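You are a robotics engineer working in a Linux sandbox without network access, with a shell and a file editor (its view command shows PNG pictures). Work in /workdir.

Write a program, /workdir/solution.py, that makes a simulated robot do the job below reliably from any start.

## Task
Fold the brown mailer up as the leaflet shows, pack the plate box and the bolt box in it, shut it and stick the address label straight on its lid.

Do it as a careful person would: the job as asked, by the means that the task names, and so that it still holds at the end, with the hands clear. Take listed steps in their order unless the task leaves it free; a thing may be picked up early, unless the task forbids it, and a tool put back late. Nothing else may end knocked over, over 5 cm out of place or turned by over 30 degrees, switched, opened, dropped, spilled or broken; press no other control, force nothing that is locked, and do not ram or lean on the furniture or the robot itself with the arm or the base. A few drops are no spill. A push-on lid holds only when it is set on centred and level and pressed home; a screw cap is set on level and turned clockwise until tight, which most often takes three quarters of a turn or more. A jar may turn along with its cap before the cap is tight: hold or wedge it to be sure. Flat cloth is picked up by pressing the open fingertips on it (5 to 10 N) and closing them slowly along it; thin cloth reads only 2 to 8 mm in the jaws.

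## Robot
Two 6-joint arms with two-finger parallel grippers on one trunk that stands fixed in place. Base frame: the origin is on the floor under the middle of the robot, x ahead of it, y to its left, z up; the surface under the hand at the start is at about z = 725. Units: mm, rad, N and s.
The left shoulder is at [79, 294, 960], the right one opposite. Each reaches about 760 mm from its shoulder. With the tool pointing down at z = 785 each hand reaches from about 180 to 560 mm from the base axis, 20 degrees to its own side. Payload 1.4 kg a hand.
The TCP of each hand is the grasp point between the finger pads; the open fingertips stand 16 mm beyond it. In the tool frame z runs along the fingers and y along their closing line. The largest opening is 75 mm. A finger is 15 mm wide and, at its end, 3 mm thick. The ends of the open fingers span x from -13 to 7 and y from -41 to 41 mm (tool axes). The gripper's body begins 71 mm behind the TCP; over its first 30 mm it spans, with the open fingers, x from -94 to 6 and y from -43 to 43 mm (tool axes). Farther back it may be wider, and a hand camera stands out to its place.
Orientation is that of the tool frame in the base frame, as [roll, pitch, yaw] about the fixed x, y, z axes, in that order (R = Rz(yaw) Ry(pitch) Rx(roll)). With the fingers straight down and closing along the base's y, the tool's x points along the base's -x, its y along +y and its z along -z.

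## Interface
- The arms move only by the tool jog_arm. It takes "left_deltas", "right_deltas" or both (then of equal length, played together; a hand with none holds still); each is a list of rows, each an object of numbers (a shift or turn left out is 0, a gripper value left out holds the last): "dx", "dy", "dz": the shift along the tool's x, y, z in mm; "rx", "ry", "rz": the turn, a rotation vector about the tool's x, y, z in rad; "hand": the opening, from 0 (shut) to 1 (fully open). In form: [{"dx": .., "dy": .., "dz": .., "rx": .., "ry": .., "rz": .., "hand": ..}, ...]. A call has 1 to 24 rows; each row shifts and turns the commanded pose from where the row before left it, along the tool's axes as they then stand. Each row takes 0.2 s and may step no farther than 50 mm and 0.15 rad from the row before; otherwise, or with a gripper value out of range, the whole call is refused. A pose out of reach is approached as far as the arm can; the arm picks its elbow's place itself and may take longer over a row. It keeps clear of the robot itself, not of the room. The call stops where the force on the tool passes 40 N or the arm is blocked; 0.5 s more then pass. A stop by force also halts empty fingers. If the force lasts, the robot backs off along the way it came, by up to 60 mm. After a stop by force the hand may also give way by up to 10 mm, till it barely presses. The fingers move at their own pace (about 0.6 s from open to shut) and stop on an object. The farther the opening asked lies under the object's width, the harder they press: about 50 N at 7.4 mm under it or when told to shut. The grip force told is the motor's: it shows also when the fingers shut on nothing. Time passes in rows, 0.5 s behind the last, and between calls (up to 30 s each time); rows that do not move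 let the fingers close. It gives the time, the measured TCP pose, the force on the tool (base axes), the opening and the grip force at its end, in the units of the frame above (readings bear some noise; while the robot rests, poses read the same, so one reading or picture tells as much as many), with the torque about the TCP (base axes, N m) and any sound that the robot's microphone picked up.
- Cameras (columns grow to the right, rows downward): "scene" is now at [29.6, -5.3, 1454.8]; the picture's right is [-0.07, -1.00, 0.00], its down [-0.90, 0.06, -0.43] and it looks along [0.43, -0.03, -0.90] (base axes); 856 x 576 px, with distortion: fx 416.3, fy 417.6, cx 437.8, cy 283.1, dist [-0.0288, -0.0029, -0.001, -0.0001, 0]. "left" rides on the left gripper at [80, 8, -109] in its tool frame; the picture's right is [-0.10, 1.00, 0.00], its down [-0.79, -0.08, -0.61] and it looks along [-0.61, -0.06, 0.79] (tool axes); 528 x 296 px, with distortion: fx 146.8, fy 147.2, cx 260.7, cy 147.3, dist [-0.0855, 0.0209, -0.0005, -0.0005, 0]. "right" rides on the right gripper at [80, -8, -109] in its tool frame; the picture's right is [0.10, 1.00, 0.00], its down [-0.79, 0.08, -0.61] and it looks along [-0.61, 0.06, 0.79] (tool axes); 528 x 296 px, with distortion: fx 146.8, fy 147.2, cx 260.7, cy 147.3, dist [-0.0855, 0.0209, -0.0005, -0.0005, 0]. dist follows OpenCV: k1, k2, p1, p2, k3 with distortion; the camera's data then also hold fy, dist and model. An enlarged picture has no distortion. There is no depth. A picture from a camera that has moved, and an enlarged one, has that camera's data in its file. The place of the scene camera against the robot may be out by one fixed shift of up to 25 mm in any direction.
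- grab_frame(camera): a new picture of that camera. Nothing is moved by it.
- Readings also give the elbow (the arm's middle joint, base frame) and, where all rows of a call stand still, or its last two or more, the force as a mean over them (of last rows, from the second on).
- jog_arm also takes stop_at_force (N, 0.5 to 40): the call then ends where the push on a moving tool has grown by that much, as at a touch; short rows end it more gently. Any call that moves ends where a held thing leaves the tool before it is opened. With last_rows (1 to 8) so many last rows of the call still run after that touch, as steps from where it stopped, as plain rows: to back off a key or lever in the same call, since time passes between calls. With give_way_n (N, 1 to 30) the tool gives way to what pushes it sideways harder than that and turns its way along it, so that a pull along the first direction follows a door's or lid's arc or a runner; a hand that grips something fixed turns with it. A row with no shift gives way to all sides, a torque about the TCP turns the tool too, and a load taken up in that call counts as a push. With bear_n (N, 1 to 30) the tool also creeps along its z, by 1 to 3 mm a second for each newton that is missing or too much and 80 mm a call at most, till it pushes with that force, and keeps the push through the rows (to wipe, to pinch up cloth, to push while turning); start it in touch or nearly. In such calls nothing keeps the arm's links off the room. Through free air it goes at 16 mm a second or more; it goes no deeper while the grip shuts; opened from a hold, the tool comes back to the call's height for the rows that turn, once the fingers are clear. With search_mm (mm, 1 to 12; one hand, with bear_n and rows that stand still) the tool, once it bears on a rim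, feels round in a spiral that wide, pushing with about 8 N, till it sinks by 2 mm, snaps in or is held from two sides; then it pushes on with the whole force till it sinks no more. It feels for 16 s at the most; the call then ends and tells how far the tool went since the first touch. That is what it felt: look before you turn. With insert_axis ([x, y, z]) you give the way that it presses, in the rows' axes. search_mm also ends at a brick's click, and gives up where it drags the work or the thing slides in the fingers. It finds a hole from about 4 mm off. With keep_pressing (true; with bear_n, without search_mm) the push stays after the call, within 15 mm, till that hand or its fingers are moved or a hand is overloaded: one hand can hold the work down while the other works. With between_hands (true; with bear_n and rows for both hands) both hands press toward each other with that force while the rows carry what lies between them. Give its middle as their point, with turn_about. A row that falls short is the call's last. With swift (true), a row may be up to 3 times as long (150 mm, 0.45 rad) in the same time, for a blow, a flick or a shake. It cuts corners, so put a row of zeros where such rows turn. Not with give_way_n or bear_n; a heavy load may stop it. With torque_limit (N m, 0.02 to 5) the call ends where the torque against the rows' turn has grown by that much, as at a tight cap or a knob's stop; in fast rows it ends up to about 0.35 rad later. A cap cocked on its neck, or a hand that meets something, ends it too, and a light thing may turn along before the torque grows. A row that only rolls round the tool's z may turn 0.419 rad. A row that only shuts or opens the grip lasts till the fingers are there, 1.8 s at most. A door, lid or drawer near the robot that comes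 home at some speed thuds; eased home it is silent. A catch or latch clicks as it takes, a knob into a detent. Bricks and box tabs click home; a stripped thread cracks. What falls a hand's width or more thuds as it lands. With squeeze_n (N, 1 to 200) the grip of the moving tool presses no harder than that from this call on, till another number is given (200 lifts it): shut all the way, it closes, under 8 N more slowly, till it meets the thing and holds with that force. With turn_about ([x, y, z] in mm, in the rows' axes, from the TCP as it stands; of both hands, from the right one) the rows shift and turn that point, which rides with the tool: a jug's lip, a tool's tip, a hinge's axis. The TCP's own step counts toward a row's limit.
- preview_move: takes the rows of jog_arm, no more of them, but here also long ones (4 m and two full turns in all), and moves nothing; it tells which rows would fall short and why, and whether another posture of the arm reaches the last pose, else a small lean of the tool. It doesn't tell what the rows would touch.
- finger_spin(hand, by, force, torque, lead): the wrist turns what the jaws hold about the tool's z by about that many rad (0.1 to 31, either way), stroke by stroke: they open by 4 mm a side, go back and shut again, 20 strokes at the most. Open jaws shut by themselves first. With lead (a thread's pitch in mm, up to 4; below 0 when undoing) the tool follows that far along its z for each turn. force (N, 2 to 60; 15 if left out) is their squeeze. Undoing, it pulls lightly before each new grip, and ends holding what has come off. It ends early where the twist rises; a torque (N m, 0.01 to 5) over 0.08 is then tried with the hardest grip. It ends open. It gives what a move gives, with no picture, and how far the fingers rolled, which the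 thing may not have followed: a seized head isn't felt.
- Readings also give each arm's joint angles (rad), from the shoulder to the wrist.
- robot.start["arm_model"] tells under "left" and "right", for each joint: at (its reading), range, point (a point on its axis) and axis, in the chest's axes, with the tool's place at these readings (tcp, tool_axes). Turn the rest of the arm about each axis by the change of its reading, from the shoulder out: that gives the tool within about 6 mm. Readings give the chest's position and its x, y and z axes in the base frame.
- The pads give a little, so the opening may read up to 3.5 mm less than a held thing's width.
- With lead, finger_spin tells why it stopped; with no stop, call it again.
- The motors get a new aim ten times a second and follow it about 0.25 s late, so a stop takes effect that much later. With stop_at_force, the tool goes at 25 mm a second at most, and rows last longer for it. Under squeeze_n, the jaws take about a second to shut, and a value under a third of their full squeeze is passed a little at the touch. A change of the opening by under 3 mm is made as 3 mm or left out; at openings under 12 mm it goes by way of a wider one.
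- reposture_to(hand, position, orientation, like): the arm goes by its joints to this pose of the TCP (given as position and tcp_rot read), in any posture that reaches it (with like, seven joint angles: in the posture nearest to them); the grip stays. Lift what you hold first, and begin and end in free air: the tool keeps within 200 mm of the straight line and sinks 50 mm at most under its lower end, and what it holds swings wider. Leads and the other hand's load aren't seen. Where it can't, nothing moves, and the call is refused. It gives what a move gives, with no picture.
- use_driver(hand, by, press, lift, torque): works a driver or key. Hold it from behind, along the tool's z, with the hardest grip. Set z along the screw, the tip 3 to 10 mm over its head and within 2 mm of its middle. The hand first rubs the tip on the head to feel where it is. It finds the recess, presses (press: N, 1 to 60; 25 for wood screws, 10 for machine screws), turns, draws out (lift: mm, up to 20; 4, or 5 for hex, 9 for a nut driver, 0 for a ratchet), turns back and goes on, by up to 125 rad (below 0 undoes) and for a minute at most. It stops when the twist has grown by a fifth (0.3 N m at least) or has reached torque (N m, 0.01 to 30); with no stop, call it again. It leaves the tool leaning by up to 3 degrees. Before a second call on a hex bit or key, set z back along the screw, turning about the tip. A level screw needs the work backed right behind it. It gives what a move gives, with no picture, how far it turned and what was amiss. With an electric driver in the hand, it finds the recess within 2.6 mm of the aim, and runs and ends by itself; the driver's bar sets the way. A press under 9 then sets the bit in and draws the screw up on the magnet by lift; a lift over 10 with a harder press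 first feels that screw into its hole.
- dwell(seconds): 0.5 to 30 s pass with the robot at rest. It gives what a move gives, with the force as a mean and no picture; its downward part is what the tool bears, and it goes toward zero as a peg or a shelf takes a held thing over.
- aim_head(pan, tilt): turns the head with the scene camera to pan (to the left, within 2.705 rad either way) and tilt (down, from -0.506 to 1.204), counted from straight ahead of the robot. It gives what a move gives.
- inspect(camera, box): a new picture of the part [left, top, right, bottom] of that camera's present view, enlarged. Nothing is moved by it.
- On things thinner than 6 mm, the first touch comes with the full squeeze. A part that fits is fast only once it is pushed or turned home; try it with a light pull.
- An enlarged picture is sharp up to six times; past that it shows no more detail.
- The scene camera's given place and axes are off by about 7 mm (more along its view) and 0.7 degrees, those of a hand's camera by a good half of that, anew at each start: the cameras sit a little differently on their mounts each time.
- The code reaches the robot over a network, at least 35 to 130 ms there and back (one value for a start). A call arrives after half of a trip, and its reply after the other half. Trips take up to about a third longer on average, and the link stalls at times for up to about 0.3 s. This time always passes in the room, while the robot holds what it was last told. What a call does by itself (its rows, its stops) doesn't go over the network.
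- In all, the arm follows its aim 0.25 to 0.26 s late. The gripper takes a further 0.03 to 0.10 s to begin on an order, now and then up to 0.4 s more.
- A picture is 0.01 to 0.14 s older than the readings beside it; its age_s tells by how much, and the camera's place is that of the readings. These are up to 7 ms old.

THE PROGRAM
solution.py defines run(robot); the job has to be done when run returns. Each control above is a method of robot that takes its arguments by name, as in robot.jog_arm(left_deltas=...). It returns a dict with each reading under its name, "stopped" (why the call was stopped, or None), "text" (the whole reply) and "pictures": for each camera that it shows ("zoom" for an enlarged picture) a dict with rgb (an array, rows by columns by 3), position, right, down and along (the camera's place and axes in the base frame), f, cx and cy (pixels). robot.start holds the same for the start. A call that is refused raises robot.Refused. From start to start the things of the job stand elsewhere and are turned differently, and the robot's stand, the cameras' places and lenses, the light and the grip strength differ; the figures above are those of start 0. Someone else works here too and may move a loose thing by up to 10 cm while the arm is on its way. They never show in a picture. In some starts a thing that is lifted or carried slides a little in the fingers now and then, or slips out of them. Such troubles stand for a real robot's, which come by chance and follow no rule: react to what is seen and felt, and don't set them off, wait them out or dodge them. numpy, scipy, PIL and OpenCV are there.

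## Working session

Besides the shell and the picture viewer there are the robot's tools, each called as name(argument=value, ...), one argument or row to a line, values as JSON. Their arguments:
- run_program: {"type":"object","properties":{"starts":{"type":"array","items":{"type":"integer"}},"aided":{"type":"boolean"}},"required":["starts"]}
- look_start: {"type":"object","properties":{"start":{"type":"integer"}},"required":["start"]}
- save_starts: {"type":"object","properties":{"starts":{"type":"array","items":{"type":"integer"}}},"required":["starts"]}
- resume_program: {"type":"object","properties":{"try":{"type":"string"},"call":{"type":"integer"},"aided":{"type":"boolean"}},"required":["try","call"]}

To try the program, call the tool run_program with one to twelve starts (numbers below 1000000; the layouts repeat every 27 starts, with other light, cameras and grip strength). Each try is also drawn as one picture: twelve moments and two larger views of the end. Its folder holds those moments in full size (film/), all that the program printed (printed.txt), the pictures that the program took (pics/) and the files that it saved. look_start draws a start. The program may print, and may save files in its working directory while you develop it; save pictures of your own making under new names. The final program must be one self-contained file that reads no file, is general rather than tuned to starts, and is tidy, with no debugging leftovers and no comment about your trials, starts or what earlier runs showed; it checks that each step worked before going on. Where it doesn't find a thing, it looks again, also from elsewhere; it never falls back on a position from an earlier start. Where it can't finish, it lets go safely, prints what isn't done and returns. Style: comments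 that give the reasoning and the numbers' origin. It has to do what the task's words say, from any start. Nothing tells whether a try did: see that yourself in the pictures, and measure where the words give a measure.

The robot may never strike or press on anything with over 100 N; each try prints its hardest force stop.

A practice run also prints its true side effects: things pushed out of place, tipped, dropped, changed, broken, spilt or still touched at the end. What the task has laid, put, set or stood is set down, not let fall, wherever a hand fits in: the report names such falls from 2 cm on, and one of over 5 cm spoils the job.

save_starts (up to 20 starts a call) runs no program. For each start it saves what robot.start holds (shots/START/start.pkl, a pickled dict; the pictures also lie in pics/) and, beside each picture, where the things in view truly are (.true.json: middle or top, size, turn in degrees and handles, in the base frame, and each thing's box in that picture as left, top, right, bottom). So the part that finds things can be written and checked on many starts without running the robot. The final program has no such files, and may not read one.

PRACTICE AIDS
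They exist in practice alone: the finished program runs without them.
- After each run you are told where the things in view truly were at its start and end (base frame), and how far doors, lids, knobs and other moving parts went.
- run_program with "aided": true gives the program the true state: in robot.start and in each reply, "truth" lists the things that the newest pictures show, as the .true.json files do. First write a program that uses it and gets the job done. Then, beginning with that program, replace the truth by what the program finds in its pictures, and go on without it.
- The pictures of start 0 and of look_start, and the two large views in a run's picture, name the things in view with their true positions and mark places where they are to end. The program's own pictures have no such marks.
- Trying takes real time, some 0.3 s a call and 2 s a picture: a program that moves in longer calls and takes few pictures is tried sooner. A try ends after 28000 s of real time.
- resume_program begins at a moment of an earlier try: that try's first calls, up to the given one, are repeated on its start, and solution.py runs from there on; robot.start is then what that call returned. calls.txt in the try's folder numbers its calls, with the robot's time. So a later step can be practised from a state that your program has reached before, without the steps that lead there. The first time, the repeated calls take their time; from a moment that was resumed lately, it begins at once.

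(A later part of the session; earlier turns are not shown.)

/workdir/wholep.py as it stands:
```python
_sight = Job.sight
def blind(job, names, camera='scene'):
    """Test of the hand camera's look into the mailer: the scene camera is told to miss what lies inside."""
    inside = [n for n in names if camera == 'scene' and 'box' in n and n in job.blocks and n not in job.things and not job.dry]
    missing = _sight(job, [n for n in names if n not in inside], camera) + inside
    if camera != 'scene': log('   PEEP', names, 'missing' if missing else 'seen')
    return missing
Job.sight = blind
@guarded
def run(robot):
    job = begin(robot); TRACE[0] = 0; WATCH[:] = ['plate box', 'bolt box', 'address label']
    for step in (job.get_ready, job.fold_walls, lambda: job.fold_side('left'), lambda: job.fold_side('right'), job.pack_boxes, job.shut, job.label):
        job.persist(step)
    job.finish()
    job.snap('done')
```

```bash
cd /workdir
./S 143 | cut -c1-420; grep -c "PEEP.*seen" runs/143_*/log.txt | tr '\n' ' '; grep "PEEP.*missing" runs/143_*/log.txt; grep -h "attempt [0-9]\{3\}" runs/143_*/log.txt | sed 's/  */ /g'
```

```text
143_start65 | R:243s right side come off th ; B@442s:stopped in row 12 (right hand): the arm was blocked (hand on ; R:701s back wall stand ; R:817s back wall stand ; B@1302s:the finger is held back ; R:1337s right side wall locked ; B@1337s:the finger is held back ; R:1379s right side wall locked ; B@1379s:the finger is held back ; R:1434s right side wall locked ; B@1434s:the finger is held back ; R:1478s right side 
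143_start78 | SNAP 24 1715s done: Lwing=89 Rwing=89 back=91 front=89 lid=91 tuck=89 | [417.0, 49.0, 726.0] yaw -52 tilt 0 | addre [ 2 -8 63] -1.0 t2 ; END real 2344s cpu 155s sim 1715s calls 879
143_start139 | SNAP 24 1874s done: Lwing=89 back=91 front=89 lid=91 tuck=89 | [464.0, 109.0, 726.0] yaw -67 tilt 0 | addre [ 3 -6 63] -2.0 t2 ; END real 2513s cpu 193s sim 1874s calls 897
143_start166 | B@1244s:stopped in row 5 (left hand): the arm was blocked; the comma ; R:1338s right side wall locked ; SNAP 25 2002s done: Lwing=89 back=91 front=89 lid=91 tuck=89 | [448.0, 90.0, 726.0] yaw -63 tilt 0 | addre [ 6 -8 63] 2.0 t2 ; END real 2721s cpu 186s sim 2002s calls 1013
143_start168 | B@1416s:stopped in row 6 (left hand): the arm was blocked; the comma ; R:1456s right front ear folded ; R:1886s left wing folded in ; R:1930s left wing folded in ; SNAP 26 2321s done: Lwing=89 Rwing=89 lid=91 | [466.0, 26.0, 726.0] yaw -72 tilt 0 | addre [ 6 -5 63] 0.0 t2 ; END real 3118s cpu 232s sim 2321s calls 1160
143_start186 | SNAP 24 1656s done: Lwing=89 back=91 front=89 lid=91 tuck=89 | [422.0, 73.0, 726.0] yaw -49 tilt 0 | addre [ 3 -8 63] -2.0 t2 ; END real 2255s cpu 153s sim 1656s calls 832
143_start187 | SNAP 23 1847s done: Lwing=89 Rwing=89 front=89 lid=91 tuck=88 | [449.0, -44.0, 726.0] yaw -71 tilt 0 | addre [ 8 -6 63] 3.0 t2 ; END real 2573s cpu 172s sim 1847s calls 929
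143_start188 | SNAP 24 1869s done: Lwing=89 back=91 front=89 lid=91 tuck=89 | [469.0, 124.0, 726.0] yaw -64 tilt 0 | addre [ 3 -7 63] -3.0 t2 ; END real 2663s cpu 203s sim 1869s calls 937
143_start189 | SNAP 24 1727s done: Ltop=83 Lwing=89 back=91 front=89 lid=91 tuck=89 | [444.0, 63.0, 726.0] yaw -71 tilt 0 | addre [ 4 -8 63] -3.0 t2 ; END real 2367s cpu 158s sim 1727s calls 854
143_start190 | B@556s:there is no room ; R:1088s back wall stand ; R:2284s lid stay shut ; R:2303s lid stay shut ; SNAP 28 2454s done: Lwing=89 Rwing=89 lid=82 | [442.0, 15.0, 726.0] yaw -75 tilt 0 | addre [ 3 1 73] -1.0 t7 ; END real 3088s cpu 271s sim 2454s calls 1167
143_start191 | SNAP 23 1758s done: Lwing=89 Rtop=83 back=91 front=89 lid=91 tuck=89 | [446.0, 55.0, 726.0] yaw -73 tilt 0 | addre [ 4 -3 63] -1.0 t2 ; END real 2553s cpu 170s sim 1758s calls 896
143_start213 | SNAP 24 1657s done: Ltop=83 Lwing=89 Rwing=89 back=91 lid=91 | [439.0, 46.0, 726.0] yaw -54 tilt 0 | addre [ 1 -8 63] -3.0 t2 ; END real 2260s cpu 145s sim 1657s calls 813
runs/143_start139/log.txt:2 runs/143_start166/log.txt:2 runs/143_start168/log.txt:3 runs/143_start186/log.txt:3 runs/143_start187/log.txt:2 runs/143_start188/log.txt:2 runs/143_start189/log.txt:2 runs/143_start190/log.txt:4 runs/143_start191/log.txt:2 runs/143_start213/log.txt:3 runs/143_start65/log.txt:0 runs/143_start78/log.txt:3 runs/143_start139/log.txt:   PEEP ['plate box'] missing
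runs/143_start139/log.txt:   PEEP ['plate box'] missing
runs/143_start166/log.txt:   PEEP ['plate box'] missing
 travel left attempt 171 lack 2 ends [ -2. -151.] [ -9. -275.]
 travel left attempt 199 lack 2 ends [ -5. -60.] [ -6. -132.]
 travel left attempt 106 lack 2 ends [ -18. -116.] [ -9. -74.]
 travel left attempt 169 lack 0 ends [ -3. -29.] [ -9. -227.]
 travel left attempt 311 lack 0 ends [ -3. -186.] [ -7. -165.]
 travel left attempt 399 lack 24 ends [ -2. -106.] [ -7. -141.]
 travel left attempt 327 lack 3 ends [ -4. -113.] [ -8. -193.]
 travel left attempt 139 lack 2 ends [ 16. -10.] [-154. -10.]
 travel left attempt 103 lack 0 ends [ -4. -186.] [ -7. -129.]
 travel left attempt 202 lack 3 ends [ 12. -20.] [-177. -10.]
 travel left attempt 350 lack 0 ends [ -3. -97.] [ -7. -139.]
 travel left attempt 261 lack 0 ends [ -2. -99.] [ -8. -146.]
```

```bash
cd /workdir; awk '/right side wall locked/{f=1} f' runs/143_start65/log.txt | grep -v "travel.*attempt [0-9] \|approach" | sed 's/  */ /g' | cut -c1-190 | head -70
```

```text
== 1226s right side wall locked
 arrange from [434. 97.] -86 worth [-70.] to [420. 7.] -106 worth 26
 route cost 20 space 6
 look share 0.79 moved [-1. 2.] 1.2
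 true/seen | err [-6. -2.] 0.2
 arranged [422. 7.] -105 worth [23.]
== 1242s right back ear folded 
 pusher cost 104 -160/39/-113 -160/39/-113 180/39/-114 180/39/-114 180/39/-114 160/39/-118 140/39/-122 140/39/-122 131/52/-120 115/52/-119 115/52/-96 115/52/-96 115/52/-96 98/52/-82 98/52/-8
 look share 0.82 moved [-0. 0.] -0.2
 true/seen Rbe=96/90 | err [-5. -0.] -0.0
== 1272s right front ear folded
 pusher cost 125 180/39/25 160/39/27 160/39/27 160/39/27 164/52/14 164/52/14 164/52/14 164/52/-16 164/52/-47 164/52/-47 164/52/-47 180/39/-25 180/39/-25 180/52/-54
 look share 0.81 moved [0. 0.] 0.2
 true/seen Rfe=92/90 | err [-5. -1.] 0.1
== 1302s right side roll
 arranged [423. 7.] -105 worth [25.]
 look share 0.80 moved [ 0. -0.] -0.0
 true/seen | err [-5. -1.] 0.1
 BLOCKED the right side wall is not locked: the finger is held back
 reset left
 look share 0.79 moved [-3. -6.] -0.8
 true/seen Rinner=35/33 Router=27/25 Rtop=6/11 | err [-5. -1.] 0.3
== 1337s right side wall locked RETRY
== 1337s right side roll
 arranged [418. 11.] -106 worth [22.]
 look share 0.78 moved [-1. -1.] 0.1
 true/seen | err [-5. -1.] 0.4
 BLOCKED the right side wall is not locked: the finger is held back
 look share 0.82 moved [ -6. -10.] -2.4
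 true/seen Rinner=43/37 | err [-6. -1.] 1.0
== 1379s right side wall locked RETRY
== 1379s right side roll
 arrange from [409. 21.] -108 worth [5.] to [420. 20.] -103 worth 26
 route cost 4 space 31
 look share 0.82 moved [ 5. -5.] -1.1
 true/seen | err [-6. -2.] 0.6
 arranged [414. 16.] -104 worth [23.]
 look share 0.79 moved [0. 0.] 0.0
 true/seen | err [-6. -2.] 0.7
 BLOCKED the right side wall is not locked: the finger is held back
 travel right attempt 23 lack 0 ends [ -4. -106.] [-209. -10.]
 look share 0.81 moved [-6. -4.] -2.7
 true/seen Rinner=46/39 Router=31/29 Rtop=6/16! Rwing=-2/-2 | err [-6. -1.] 1.0
== 1434s right side wall locked RETRY
== 1434s right side roll
 arranged [411. 24.] -107 worth [17.]
 look share 0.76 moved [-0. -0.] 0.0
 true/seen Rtop=6/15! | err [-6. -1.] 1.0
 BLOCKED the right side wall is not locked: the finger is held back
 look share 0.76 moved [-5. -4.] -1.7
 true/seen Rinner=47/116! Router=35/21! Rtop=6/21! | err [-6. -2.] 0.4
== 1478s right side wall locked RETRY
== 1478s right side roll
 arranged [409. 30.] -109 worth [16.]
 search 0.50 [418. 83. 725.] -116
 BLOCKED the right side wall is not locked: the mailer is not where it was
 look share 0.83 moved [15. -3.] -0.1
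 true/seen Rinner=47/119! Rtop=6/24! | err [-6. 0.] 0.8
CRASH GiveUp('the right side wall is not locked') run:3027 persist:2694 <lambda>:3026 fold_side:2770 ensure:2678
SNAP 20 1506s crash: Lbe=90 Lfe=90 Linner=98 Louter=90 Ltop=81 Lwing=12 Rinner=47 Rtop=6 Rwing=-2 front=88 | [414.0, 71.0, 726.0] yaw -117 tilt 0 | plate [-365. -139. 9.] -43.0 t0 | bolt [-3
END real 2177s cpu 152s sim 1506s calls 752
```

View /workdir/runs/143_start65/film.png

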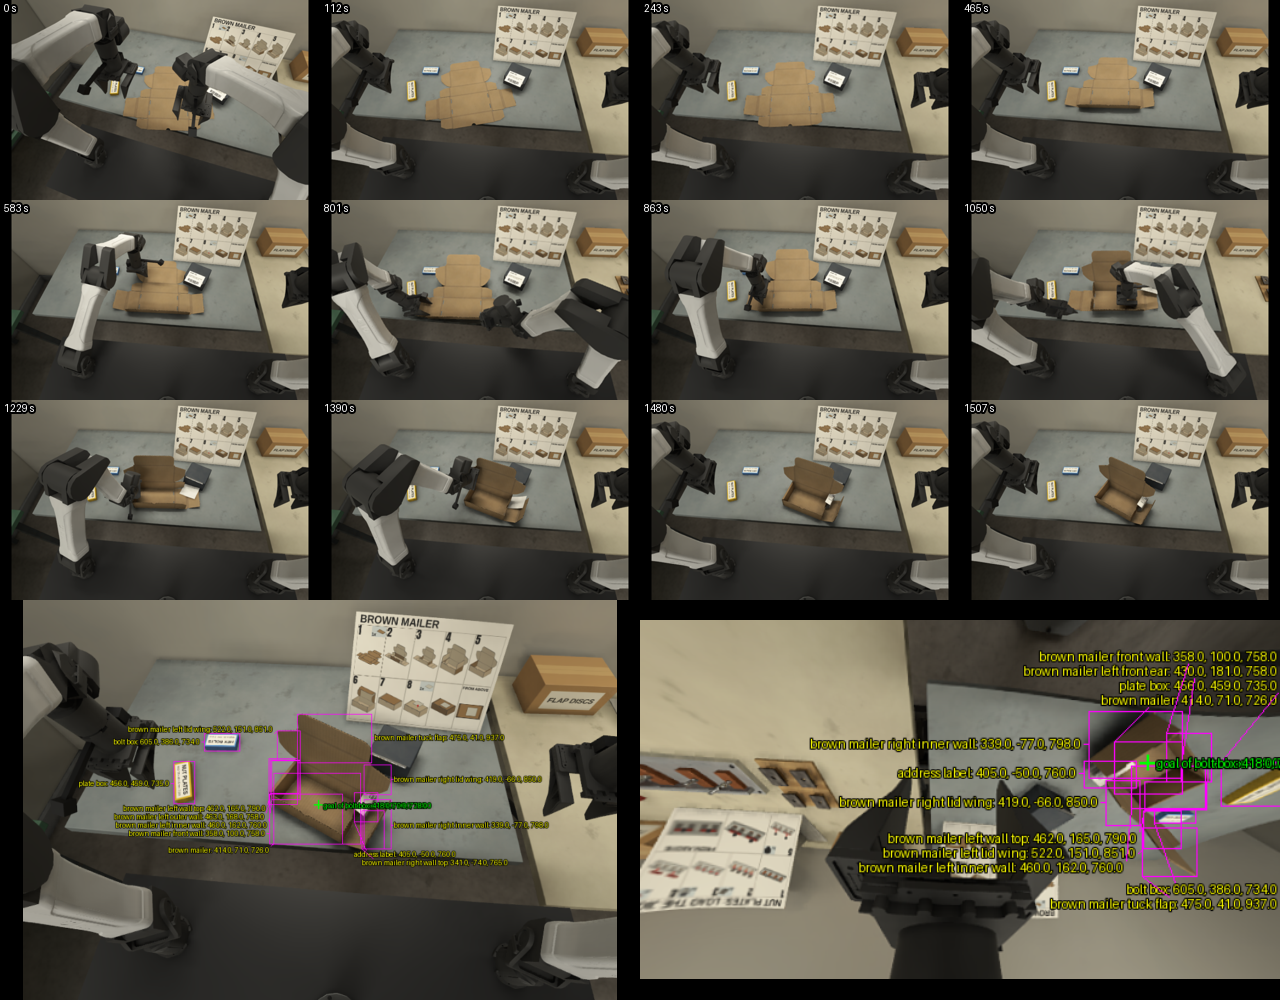

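```bash
cd /workdir; ls; ls src; wc -l src/*.py
```

```text
L
S
V
__pycache__
build.sh
core.py
dev.py
devlayer.py
dry.py
dryall.sh
drysum.py
exp.py
final.out.py
final.py
final_subs.py
last.sh
lay.py
maps.py
old
pics
prysum.py
runs
shots
solution.py
src
start0
sub.py
t1.py
t10.py
t11.py
t12.py
t13.py
t14.py
t15.py
t16.py
t17.py
t18.py
t19.py
t2.py
t20.py
t21.py
t22.py
t23.py
t24.py
t25.py
t26.py
t3.py
t4.py
t5.py
t6.py
t7.py
t8.py
t9.py
tmp
vis.py
whole.py
wholep.py
wholex.py
why.py
_head.txt
a_base.py
b_mailer.py
c_rig.py
d_see.py
e_things.py
f_label.py
g_moves.py
m_job.py
n_place.py
o_fold.py
p_pack.py
q_shut.py
r_label.py
s_steps.py
z_run.py
   281 src/a_base.py
   108 src/b_mailer.py
   191 src/c_rig.py
   324 src/d_see.py
   136 src/e_things.py
    52 src/f_label.py
   249 src/g_moves.py
   261 src/m_job.py
   294 src/n_place.py
   294 src/o_fold.py
   232 src/p_pack.py
    58 src/q_shut.py
   136 src/r_label.py
   184 src/s_steps.py
    14 src/z_run.py
  2814 total
```

save_starts(
  starts=[0],
)

```text
shots/0: start.pkl, pics/000_scene.true.json, pics/000_right.true.json, pics/000_left.true.json
```

```bash
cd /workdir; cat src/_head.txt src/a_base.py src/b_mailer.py
```

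```text
"""Folds the mailer, packs the two boxes in it, shuts it and sticks the address label on its lid.

The blank is known as a set of panels and creases. Fitting that model to the scene camera's pictures gives the
mailer's place and every crease's angle, so each fold is checked by a look and repeated if it fell short.
The arms are soft and read several degrees wrong: they are calibrated on the flat blank first, and forces are
exerted by commanding the pose at which the bent joints give them. The mailer is slid or dragged to where each
fold has room. Lengths are in mm, forces in N, and angles in degrees unless they are said to be in rad.
"""
import contextlib
import itertools
import re
from collections import namedtuple

import cv2
import numpy as np
from scipy import ndimage
from scipy.spatial import cKDTree
from scipy.spatial.transform import Rotation

UP = np.array([0.0, 0.0, 1.0])
HANDS = ("left", "right")
OTHER = {"left": "right", "right": "left"}
# The sign of the mailer's x on each hand's side (x runs to the robot's right, y to the lid).
SIDE = {"left": -1, "right": 1}


class GiveUp(Exception):
    """The job cannot go on; the text says what is not done."""


class Blocked(Exception):
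    """A move ended before its last row."""


# ---------------------------------------------------------------- geometry

def vec(*v):
    return np.array(v, float)


def unit(v):
    return v / np.maximum(np.linalg.norm(v, axis=-1, keepdims=True), 1e-12)


def turn(rotvec):
    return cv2.Rodrigues(np.asarray(rotvec, float))[0]


def rotvec(R):
    return Rotation.from_matrix(R).as_rotvec()


def sin(deg):
    return np.sin(np.radians(deg))


def cos(deg):
    return np.cos(np.radians(deg))


def wrap(deg):
    return (deg + 180) % 360 - 180


def yawed(deg):
    return Rotation.from_rotvec(np.radians(deg)[..., None] * UP).as_matrix()


def axes(z, x):
    """The tool attitude with its fingers along z and its camera side as near to x as can be."""
    z = unit(np.asarray(z, float))
    x = unit(x - z * (x @ z))
    return np.column_stack([x, np.cross(z, x), z])


def pointing(azimuth, tilt, camera):
    """Fingers `tilt` degrees off straight down towards `azimuth`, the camera on the side `camera`."""
    return axes(vec(cos(azimuth) * sin(tilt), sin(azimuth) * sin(tilt), -cos(tilt)),
                vec(cos(camera), sin(camera), 0))


class Frame:
    """A place on the table, or an array of them: an origin and a turn about the vertical."""

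    def __init__(self, origin, yaw):
        self.origin, self.yaw = np.asarray(origin, float), np.asarray(yaw, float)
        self.R = yawed(self.yaw)

    def __call__(self, *p):
        return self.origin + (self.R @ np.asarray(p[0] if len(p) == 1 else p, float)[..., None])[..., 0]

    def __getitem__(self, index):
        return Frame(self.origin[index], self.yaw[index])

    def local(self, p):
        return ((np.asarray(p, float) - self.origin)[..., None, :] @ self.R)[..., 0, :]

    def inverse(self):
        return Frame(self.local(np.zeros(3)), -self.yaw)


def cheapest_chain(costs, links):
    """One option for each station, such that their costs and those of the links between them sum to least."""
    total, choices = costs[0], []
    for cost in costs[1:]:
        ways = total + links
        choices.append(ways.argmin(1))
        total = cost + ways.min(1)
    chain = [total.argmin()]
    for choice in choices[::-1]:
        chain.insert(0, choice[chain[0]])
    return chain, total.min()


# ---------------------------------------------------------------- the arms

# The middle of the shut fingertips in the tool frame (task sheet: 16 mm beyond the TCP).
TIP = vec(1, 0, 16)
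OPEN = 75.0
# The edge of the gripper's body behind the fingers' straight side (task sheet).
PALM = vec(6, 0, -71)


def fingertip(R, towards, opening=OPEN):
    """The tool point at the tip of that finger which lies towards the given direction. The tip is
    12 mm wide, so a leaning finger stands on its lower corner."""
    return TIP + vec(-6 * np.clip(R[2, 0] / 0.15, -1, 1), np.sign(R[:, 1] @ towards) * (opening / 2 + 1), 0)


def leading(R, push):
    """The point of the shut fingertips (12 by 5 mm) that comes first in the direction `push`."""
    return TIP + np.clip(unit(push) @ R / 0.3, -1, 1) * (6, 2.5, 0)


def _attitudes(step=13):
    tilts = np.arange(0, 80, step)
    ways = [(a, t) for t in tilts for a in np.linspace(0, 360, int(360 * sin(t) / step) + 1, endpoint=False)]
    return np.array([pointing(a, t, a) @ yawed(roll) for a, t in ways for roll in range(0, 360, 20)])


# All attitudes with the fingers pointing below the level, and what it costs to swing from one to another.
ATTITUDES = _attitudes()
SWING = np.degrees(np.arccos(np.clip((np.inner(*[ATTITUDES.reshape(-1, 9).astype(np.float32)] * 2) - 1) / 2, -1, 1)))
SWING_COST = np.where(SWING < 25, 0.02 * SWING ** 2, np.inf)


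class Aim:
    """A waypoint, or an array of them: tool point `at` on `point` with attitude R, exerting `force` there."""

    def __init__(self, point, R, opening=None, force=None, at=TIP):
        self.point, self.R, self.opening, self.at = np.asarray(point, float), R, opening, at
        self.force = np.zeros(3) if force is None else np.asarray(force, float)

    @property
    def tcp(self):
        return self.point - self.R @ self.at

    def moved(self, shift, opening=None, force=None):
        return Aim(self.point + shift, self.R, self.opening if opening is None else opening, force, self.at)

    def placed(self, frame):
        """The same waypoint, given in `frame` (or in each of many), in base coordinates."""
        return Aim(frame(self.point), frame.R @ self.R, self.opening, frame.R @ self.force, self.at)


class Arm:
    """Kinematics of one arm, with its link lengths taken from robot.start["arm_model"]."""

    JOINTS = [0, 1, 3, 4, 5, 6]       # the third of the seven readings is no joint and stays 0
    # N m per rad: the torque read over how far each joint stays behind its command.
    # The links bend by another 6 % of that, which only the hand's camera shows.
    STIFFNESS = vec(80, 80, 80, 10, 10, 10) / 1.06

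    # What the calibration may find, as standard deviations: offsets of the six joints (degrees), a shift
    # of the whole arm (mm), and the hand camera's shift (mm) and turn (degrees) on its mount.
    SLACK = vec(1, 1, 1, 4, 4, 4, 10, 10, 10, 3, 3, 3, 0.4, 0.4, 0.4)

    def __init__(self, model, chest):
        self.errors = np.zeros(len(self.SLACK))
        self.load = np.zeros((0, 4))       # balls that fill what the hand carries
        pick = lambda key: np.array(model[key], float)[self.JOINTS]
        self.rest, self.range = pick("at"), pick("range")
        self.points, self.axes = pick("point") + chest, unit(pick("axis"))
        self.crosses = np.cross(np.eye(3), self.axes[:, None])
        self.tcp = np.array(model["tcp"]) + chest
        u, _, v = np.linalg.svd(np.array(model["tool_axes"]).T)
        self.R = u @ v
        # With all joints at zero the arm stands upright, which lays its lengths bare.
        p, R, pts, axs = self.chain(np.zeros(6))
        self.sign = -np.sign(axs[0, 2])
        self.foot, self.shoulder = pts[0], pts[1]
        self.upper = np.linalg.norm(pts[2] - pts[1])
        fore = pts[3] - pts[2]
        self.fore, self.crank = np.linalg.norm(fore), np.arctan2(fore[0], fore[2])
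        wrist = vec(pts[5, 0], pts[4, 1], pts[4, 2])
        self.neck, self.wrist = np.linalg.norm(wrist - pts[3]), R.T @ (wrist - p)

    def chain(self, q):
        """TCP poses and the joints' points and axes, for joint angles of any leading shape."""
        R, t, pts, axs = np.eye(3) + 0 * q[..., :1, None], 0 * q[..., :3], [], []
        for i, (point, axis, cross) in enumerate(zip(self.points, self.axes, self.crosses)):
            pts.append(R @ point + t)
            axs.append(R @ axis)
            angle = q[..., i, None, None] - self.rest[i]
            R = R + R @ (np.sin(angle) * cross + (1 - np.cos(angle)) * (cross @ cross))
            t = pts[-1] - R @ point
        return R @ self.tcp + t, R @ self.R, np.stack(pts, -2), np.stack(axs, -2)

    def solve(self, p, R, true=True):
        """Joint readings for true (or read) TCP poses of any leading shape, their least distance from a
        limit (negative if out of reach), and the places of shoulder, elbow, wrist pitch joint and wrist."""
        dot = lambda a, b: (a * b).sum(-1)
        offsets, shift = np.radians(self.errors[:6]) * true, self.errors[6:9] * true
        wrist = p - shift + R @ self.wrist
        azimuth = np.arctan2(wrist[..., 1] - self.foot[1], wrist[..., 0] - self.foot[0])
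        out = np.stack([np.cos(azimuth), np.sin(azimuth), 0 * azimuth], -1)
        across = np.cross(UP, out)
        z, x = R[..., 2], R[..., 0]
        pitch = np.arctan2(dot(z, out), z[..., 2]) % (2 * np.pi)
        neck = np.sin(pitch)[..., None] * out + np.cos(pitch)[..., None] * UP
        joint = wrist - self.neck * neck
        shoulder = vec(*self.foot[:2], self.shoulder[2]) + (self.shoulder[0] - self.foot[0]) * out
        r, h = dot(joint - shoulder, out), (joint - shoulder)[..., 2]
        bend = (r * r + h * h - self.upper ** 2 - self.fore ** 2) / (2 * self.upper * self.fore)
        gamma = np.arccos(np.clip(bend, -1, 1))
        q2 = np.arctan2(r, h) - np.arctan2(self.fore * np.sin(gamma), self.upper + self.fore * np.cos(gamma))
        q3 = gamma - self.crank
        x0 = np.cos(pitch)[..., None] * out - np.sin(pitch)[..., None] * UP
        q = np.stack([-self.sign * azimuth, q2, q3, pitch - q2 - q3,
                      np.arccos(np.clip(-self.sign * dot(z, across), -1, 1)),
                      -self.sign * np.arctan2(dot(np.cross(x0, x), z), dot(x0, x))], -1) - offsets
        margin = np.minimum(q - self.range[:, 0], self.range[:, 1] - q).min(-1)
        # A nearly stretched elbow counts as a limit too: there the arm cannot push along itself.
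        margin = np.minimum(margin, 3 * (0.94 - bend))
        elbow = shoulder + self.upper * (np.sin(q2)[..., None] * out + np.cos(q2)[..., None] * UP)
        return q, margin, np.stack([shoulder, elbow, joint, wrist], -2) + shift

    def place(self, q, errors=None):
        """The true pose at these joint readings."""
        errors = self.errors if errors is None else errors
        p, R = self.chain(q + np.radians(errors[:6]))[:2]
        return p + errors[6:9], R

    def true(self, p, R, errors=None):
        """The true pose for a pose as it is read."""
        q = self.solve(p, R, False)[0]
        (p0, R0), (p1, R1) = self.chain(q)[:2], self.place(q, errors)
        return p + p1 - p0, R1 @ R0.T @ R

    def command(self, aim):
        """The pose to command so that the soft joints, once bent, give the aim's pose and force."""
        q = self.solve(aim.tcp, aim.R)[0]
        p0, R0, pts, axs = self.chain(q + np.radians(self.errors[:6]))
        levers = np.cross(axs, (aim.point - self.errors[6:9])[..., None, :] - pts)
        p1, R1 = self.chain(q + (levers * aim.force[..., None, :]).sum(-1) / 1000 / self.STIFFNESS)[:2]
        return aim.tcp + p1 - p0 - self.errors[6:9], R1 @ np.swapaxes(R0, -1, -2) @ aim.R


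def hand_balls(opening):
    """Balls (x, y, z, radius; tool frame) that fill fingers, slide, motor and camera."""
    finger = [(1, 1, 13, 3), (-4, 3, 0, 6), (-2, 4, -15, 7), (-20, 4, -12, 6), (-2, 7, -32, 9),
              (-22, 7, -32, 9), (-42, 6, -32, 8)]
    balls = [(x, s * (opening / 2 + y), z, r) for x, y, z, r in finger for s in (-1, 1)]
    balls += [(x, s * (opening / 2 + 10), -58, 13) for x in (-6, -32, -58, -85) for s in (-1, 1)]
    balls += [(x, y, -86, 20) for x in (-12, -44, -76) for y in (-26, 0, 26)]
    balls += [(-44, 0, -120, 34), (-44, 0, -166, 40), (10, 0, -127, 9), (35, 0, -127, 9),
              (60, 0, -127, 9), (86, 0, -126, 22)]
    return np.array(balls, float)


LINKS = 11       # so many of an arm's balls, the last, fill the wrist's motor and the links


def arm_balls(arm, p, R, opening, loaded=True):
    """Centres (leading shape of p, ball, 3) and radii of the balls that fill a whole arm and what it carries."""
    hand = np.vstack([hand_balls(opening), arm.load]) if loaded else hand_balls(opening)
    joints = arm.solve(p, R)[2]
    t = np.linspace(0.2, 1, 5)[:, None]
    links = [joints[..., i, None, :] * (1 - t) + joints[..., i + 1, None, :] * t for i in (0, 1)]
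    shoulder, elbow, joint, wrist = np.moveaxis(joints, -2, 0)
    motor = wrist + 65 * unit(np.cross(wrist - joint, np.cross(elbow - shoulder, joint - elbow)))
    centres = p[..., None, :] + hand[:, :3] @ np.swapaxes(R, -1, -2)
    return np.concatenate([centres, motor[..., None, :]] + links, -2), np.r_[hand[:, 3], 35, np.full(10, 42.0)]


def gap(a, b):
    """The least distance between two sets of balls."""
    distance = np.linalg.norm(a[0][..., :, None, :] - b[0][..., None, :, :], axis=-1)
    return (distance - a[1][:, None] - b[1]).min((-1, -2))


# ---------------------------------------------------------------- the mailer

CARD = 3.0


def _blank():
    """The die-cut blank, measured off a rectified picture (mm; x along the box, y to the lid).
    name: (parent, a point of its crease, the way it lies from there, outline)."""
    both = lambda half: half + [(-x, y) for x, y in half[::-1]]
    notch = [(11, -124), (8, -117), (3, -113.5)]
    panels = {
        "base": (None, None, None, both([(108, -62), (108, 62)])),
        "front": ("base", (0, -62), (0, -1), both([(105.5, -62), (105.5, -124)] + notch)),
        "back": ("base", (0, 62), (0, 1), both([(105, 62), (105, 124.6)])),
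        "lid": ("back", (0, 124.6), (0, 1), both([(97, 124.6), (97, 243)])),
        "tuck": ("lid", (0, 243), (0, 1), both([(92.5, 243), (92.5, 282), (90, 291), (83, 298), (73, 301)])),
    }
    ear = [(105, 64), (159, 64), (163, 68), (163, 106), (138, 120), (105, 121.5)]
    wing = [(97, 128), (108, 130), (120, 138), (134, 153), (151, 177), (151, 220), (97, 238)]
    for hand, s in SIDE.items():
        flap = lambda parent, x, outline: (parent, (s * x, 0), (s, 0), [(s * a, b) for a, b in outline])
        panels.update({
            f"{hand} front ear": flap("front", 105, [(x, -y) for x, y in ear]),
            f"{hand} back ear": flap("back", 105, ear),
            f"{hand} wing": flap("lid", 96.5, wing),
            f"{hand} outer": flap("base", 108, [(108, -63), (171, -63), (171, 63), (108, 63)]),
            f"{hand} top": flap(f"{hand} outer", 171, [(171, -59), (177.4, -59), (177.4, 59), (171, 59)]),
            f"{hand} inner": flap(f"{hand} top", 177.4, [(177.4, -59), (240, -56), (240, 56), (177.4, 59)]),
        })
    return panels


PANELS = _blank()


class Hinge:
    """A crease through `point`; its flap lies along `flat` at 0 degrees and along `raised` at 90."""

    def __init__(self, point, flat, raised=UP):
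        self.point, self.flat, self.raised = np.asarray(point, float), np.asarray(flat, float), raised

    def along(self, angle):
        return self.flat * cos(angle) + self.raised * sin(angle)

    def normal(self, angle):
        return self.along(angle + 90)

    def at(self, angle, radius, behind=0.0):
        """A point `radius` out on the flap and `behind` it on the side that pushes it on."""
        return self.point + radius * self.along(angle) - behind * self.normal(angle)

    def astride(self, angle, side, lean):
        """The attitude of fingers that point down both faces of the flap at `angle`. They lean by `lean`
        towards `side`, a way along the crease; the camera is on the other side."""
        return axes(side * sin(lean) - self.along(angle) * cos(lean), -side)


def panel_poses(angles):
    """For each panel the (R, t) that takes points of the flat blank to their folded places."""
    poses = {}
    for name, (parent, point, way, _) in PANELS.items():
        if parent is None:
            poses[name] = np.eye(3), vec(0, 0, CARD / 2)
            continue
        R, t = poses[parent]
        Q, pivot = turn(vec(way[1], -way[0], 0) * np.radians(angles.get(name, 0.0))), vec(*point, 0)
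        poses[name] = R @ Q, t + R @ (pivot - Q @ pivot)
    return poses


def locked_shape(hands):
    """The creases that the locked sides on these hands' sides hold fast."""
    held = {"outer": 90.0, "top": 88.0, "inner": 92.0, "front ear": 90.0, "back ear": 90.0}
    return {f"{hand} {name}": angle for hand in hands for name, angle in held.items()} | {wall: 89.0 for wall in ("front", "back") if hands}


def crease(name, angles, x=0.0, y=0.0):
    """The named panel's crease as it now stands (mailer frame), taken at blank position x or y."""
    parent, point, way, _ = PANELS[name]
    R, t = panel_poses(angles)[parent]
    return Hinge(R @ vec(point[0] or x, point[1] or y, 0) + t, R @ vec(*way, 0), R @ UP)


def outside(angles, panel, x, y, behind=0.0):
    """Where the blank's point x, y lies on the panel's outer face (or `behind` it), and the inward normal."""
    R, t = panel_poses(angles)[panel]
    return R @ vec(x, y, -CARD / 2 - behind) + t, R @ UP


def _samples(outline, pitch=8):
    outline = np.array(outline, np.float32)
    low, high = outline.min(0), outline.max(0)
    grid = [(x, y) for x in np.arange(low[0], high[0], pitch) for y in np.arange(low[1], high[1], pitch)]
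    points = [p for p in grid if cv2.pointPolygonTest(outline, (float(p[0]), float(p[1])), True) > 3]
    for a, b in zip(outline, np.roll(outline, -1, 0)):
        points += list(np.linspace(a, b, int(np.linalg.norm(b - a) / pitch) + 1, endpoint=False))
    return np.c_[np.array(points), np.zeros(len(points))]


SAMPLES = {name: _samples(panel[3]) for name, panel in PANELS.items()}


def card_points(angles, names=PANELS):
    """Points all over the folded card (mailer frame)."""
    poses = panel_poses(angles)
    return np.vstack([SAMPLES[name] @ poses[name][0].T + poses[name][1] for name in names])
```

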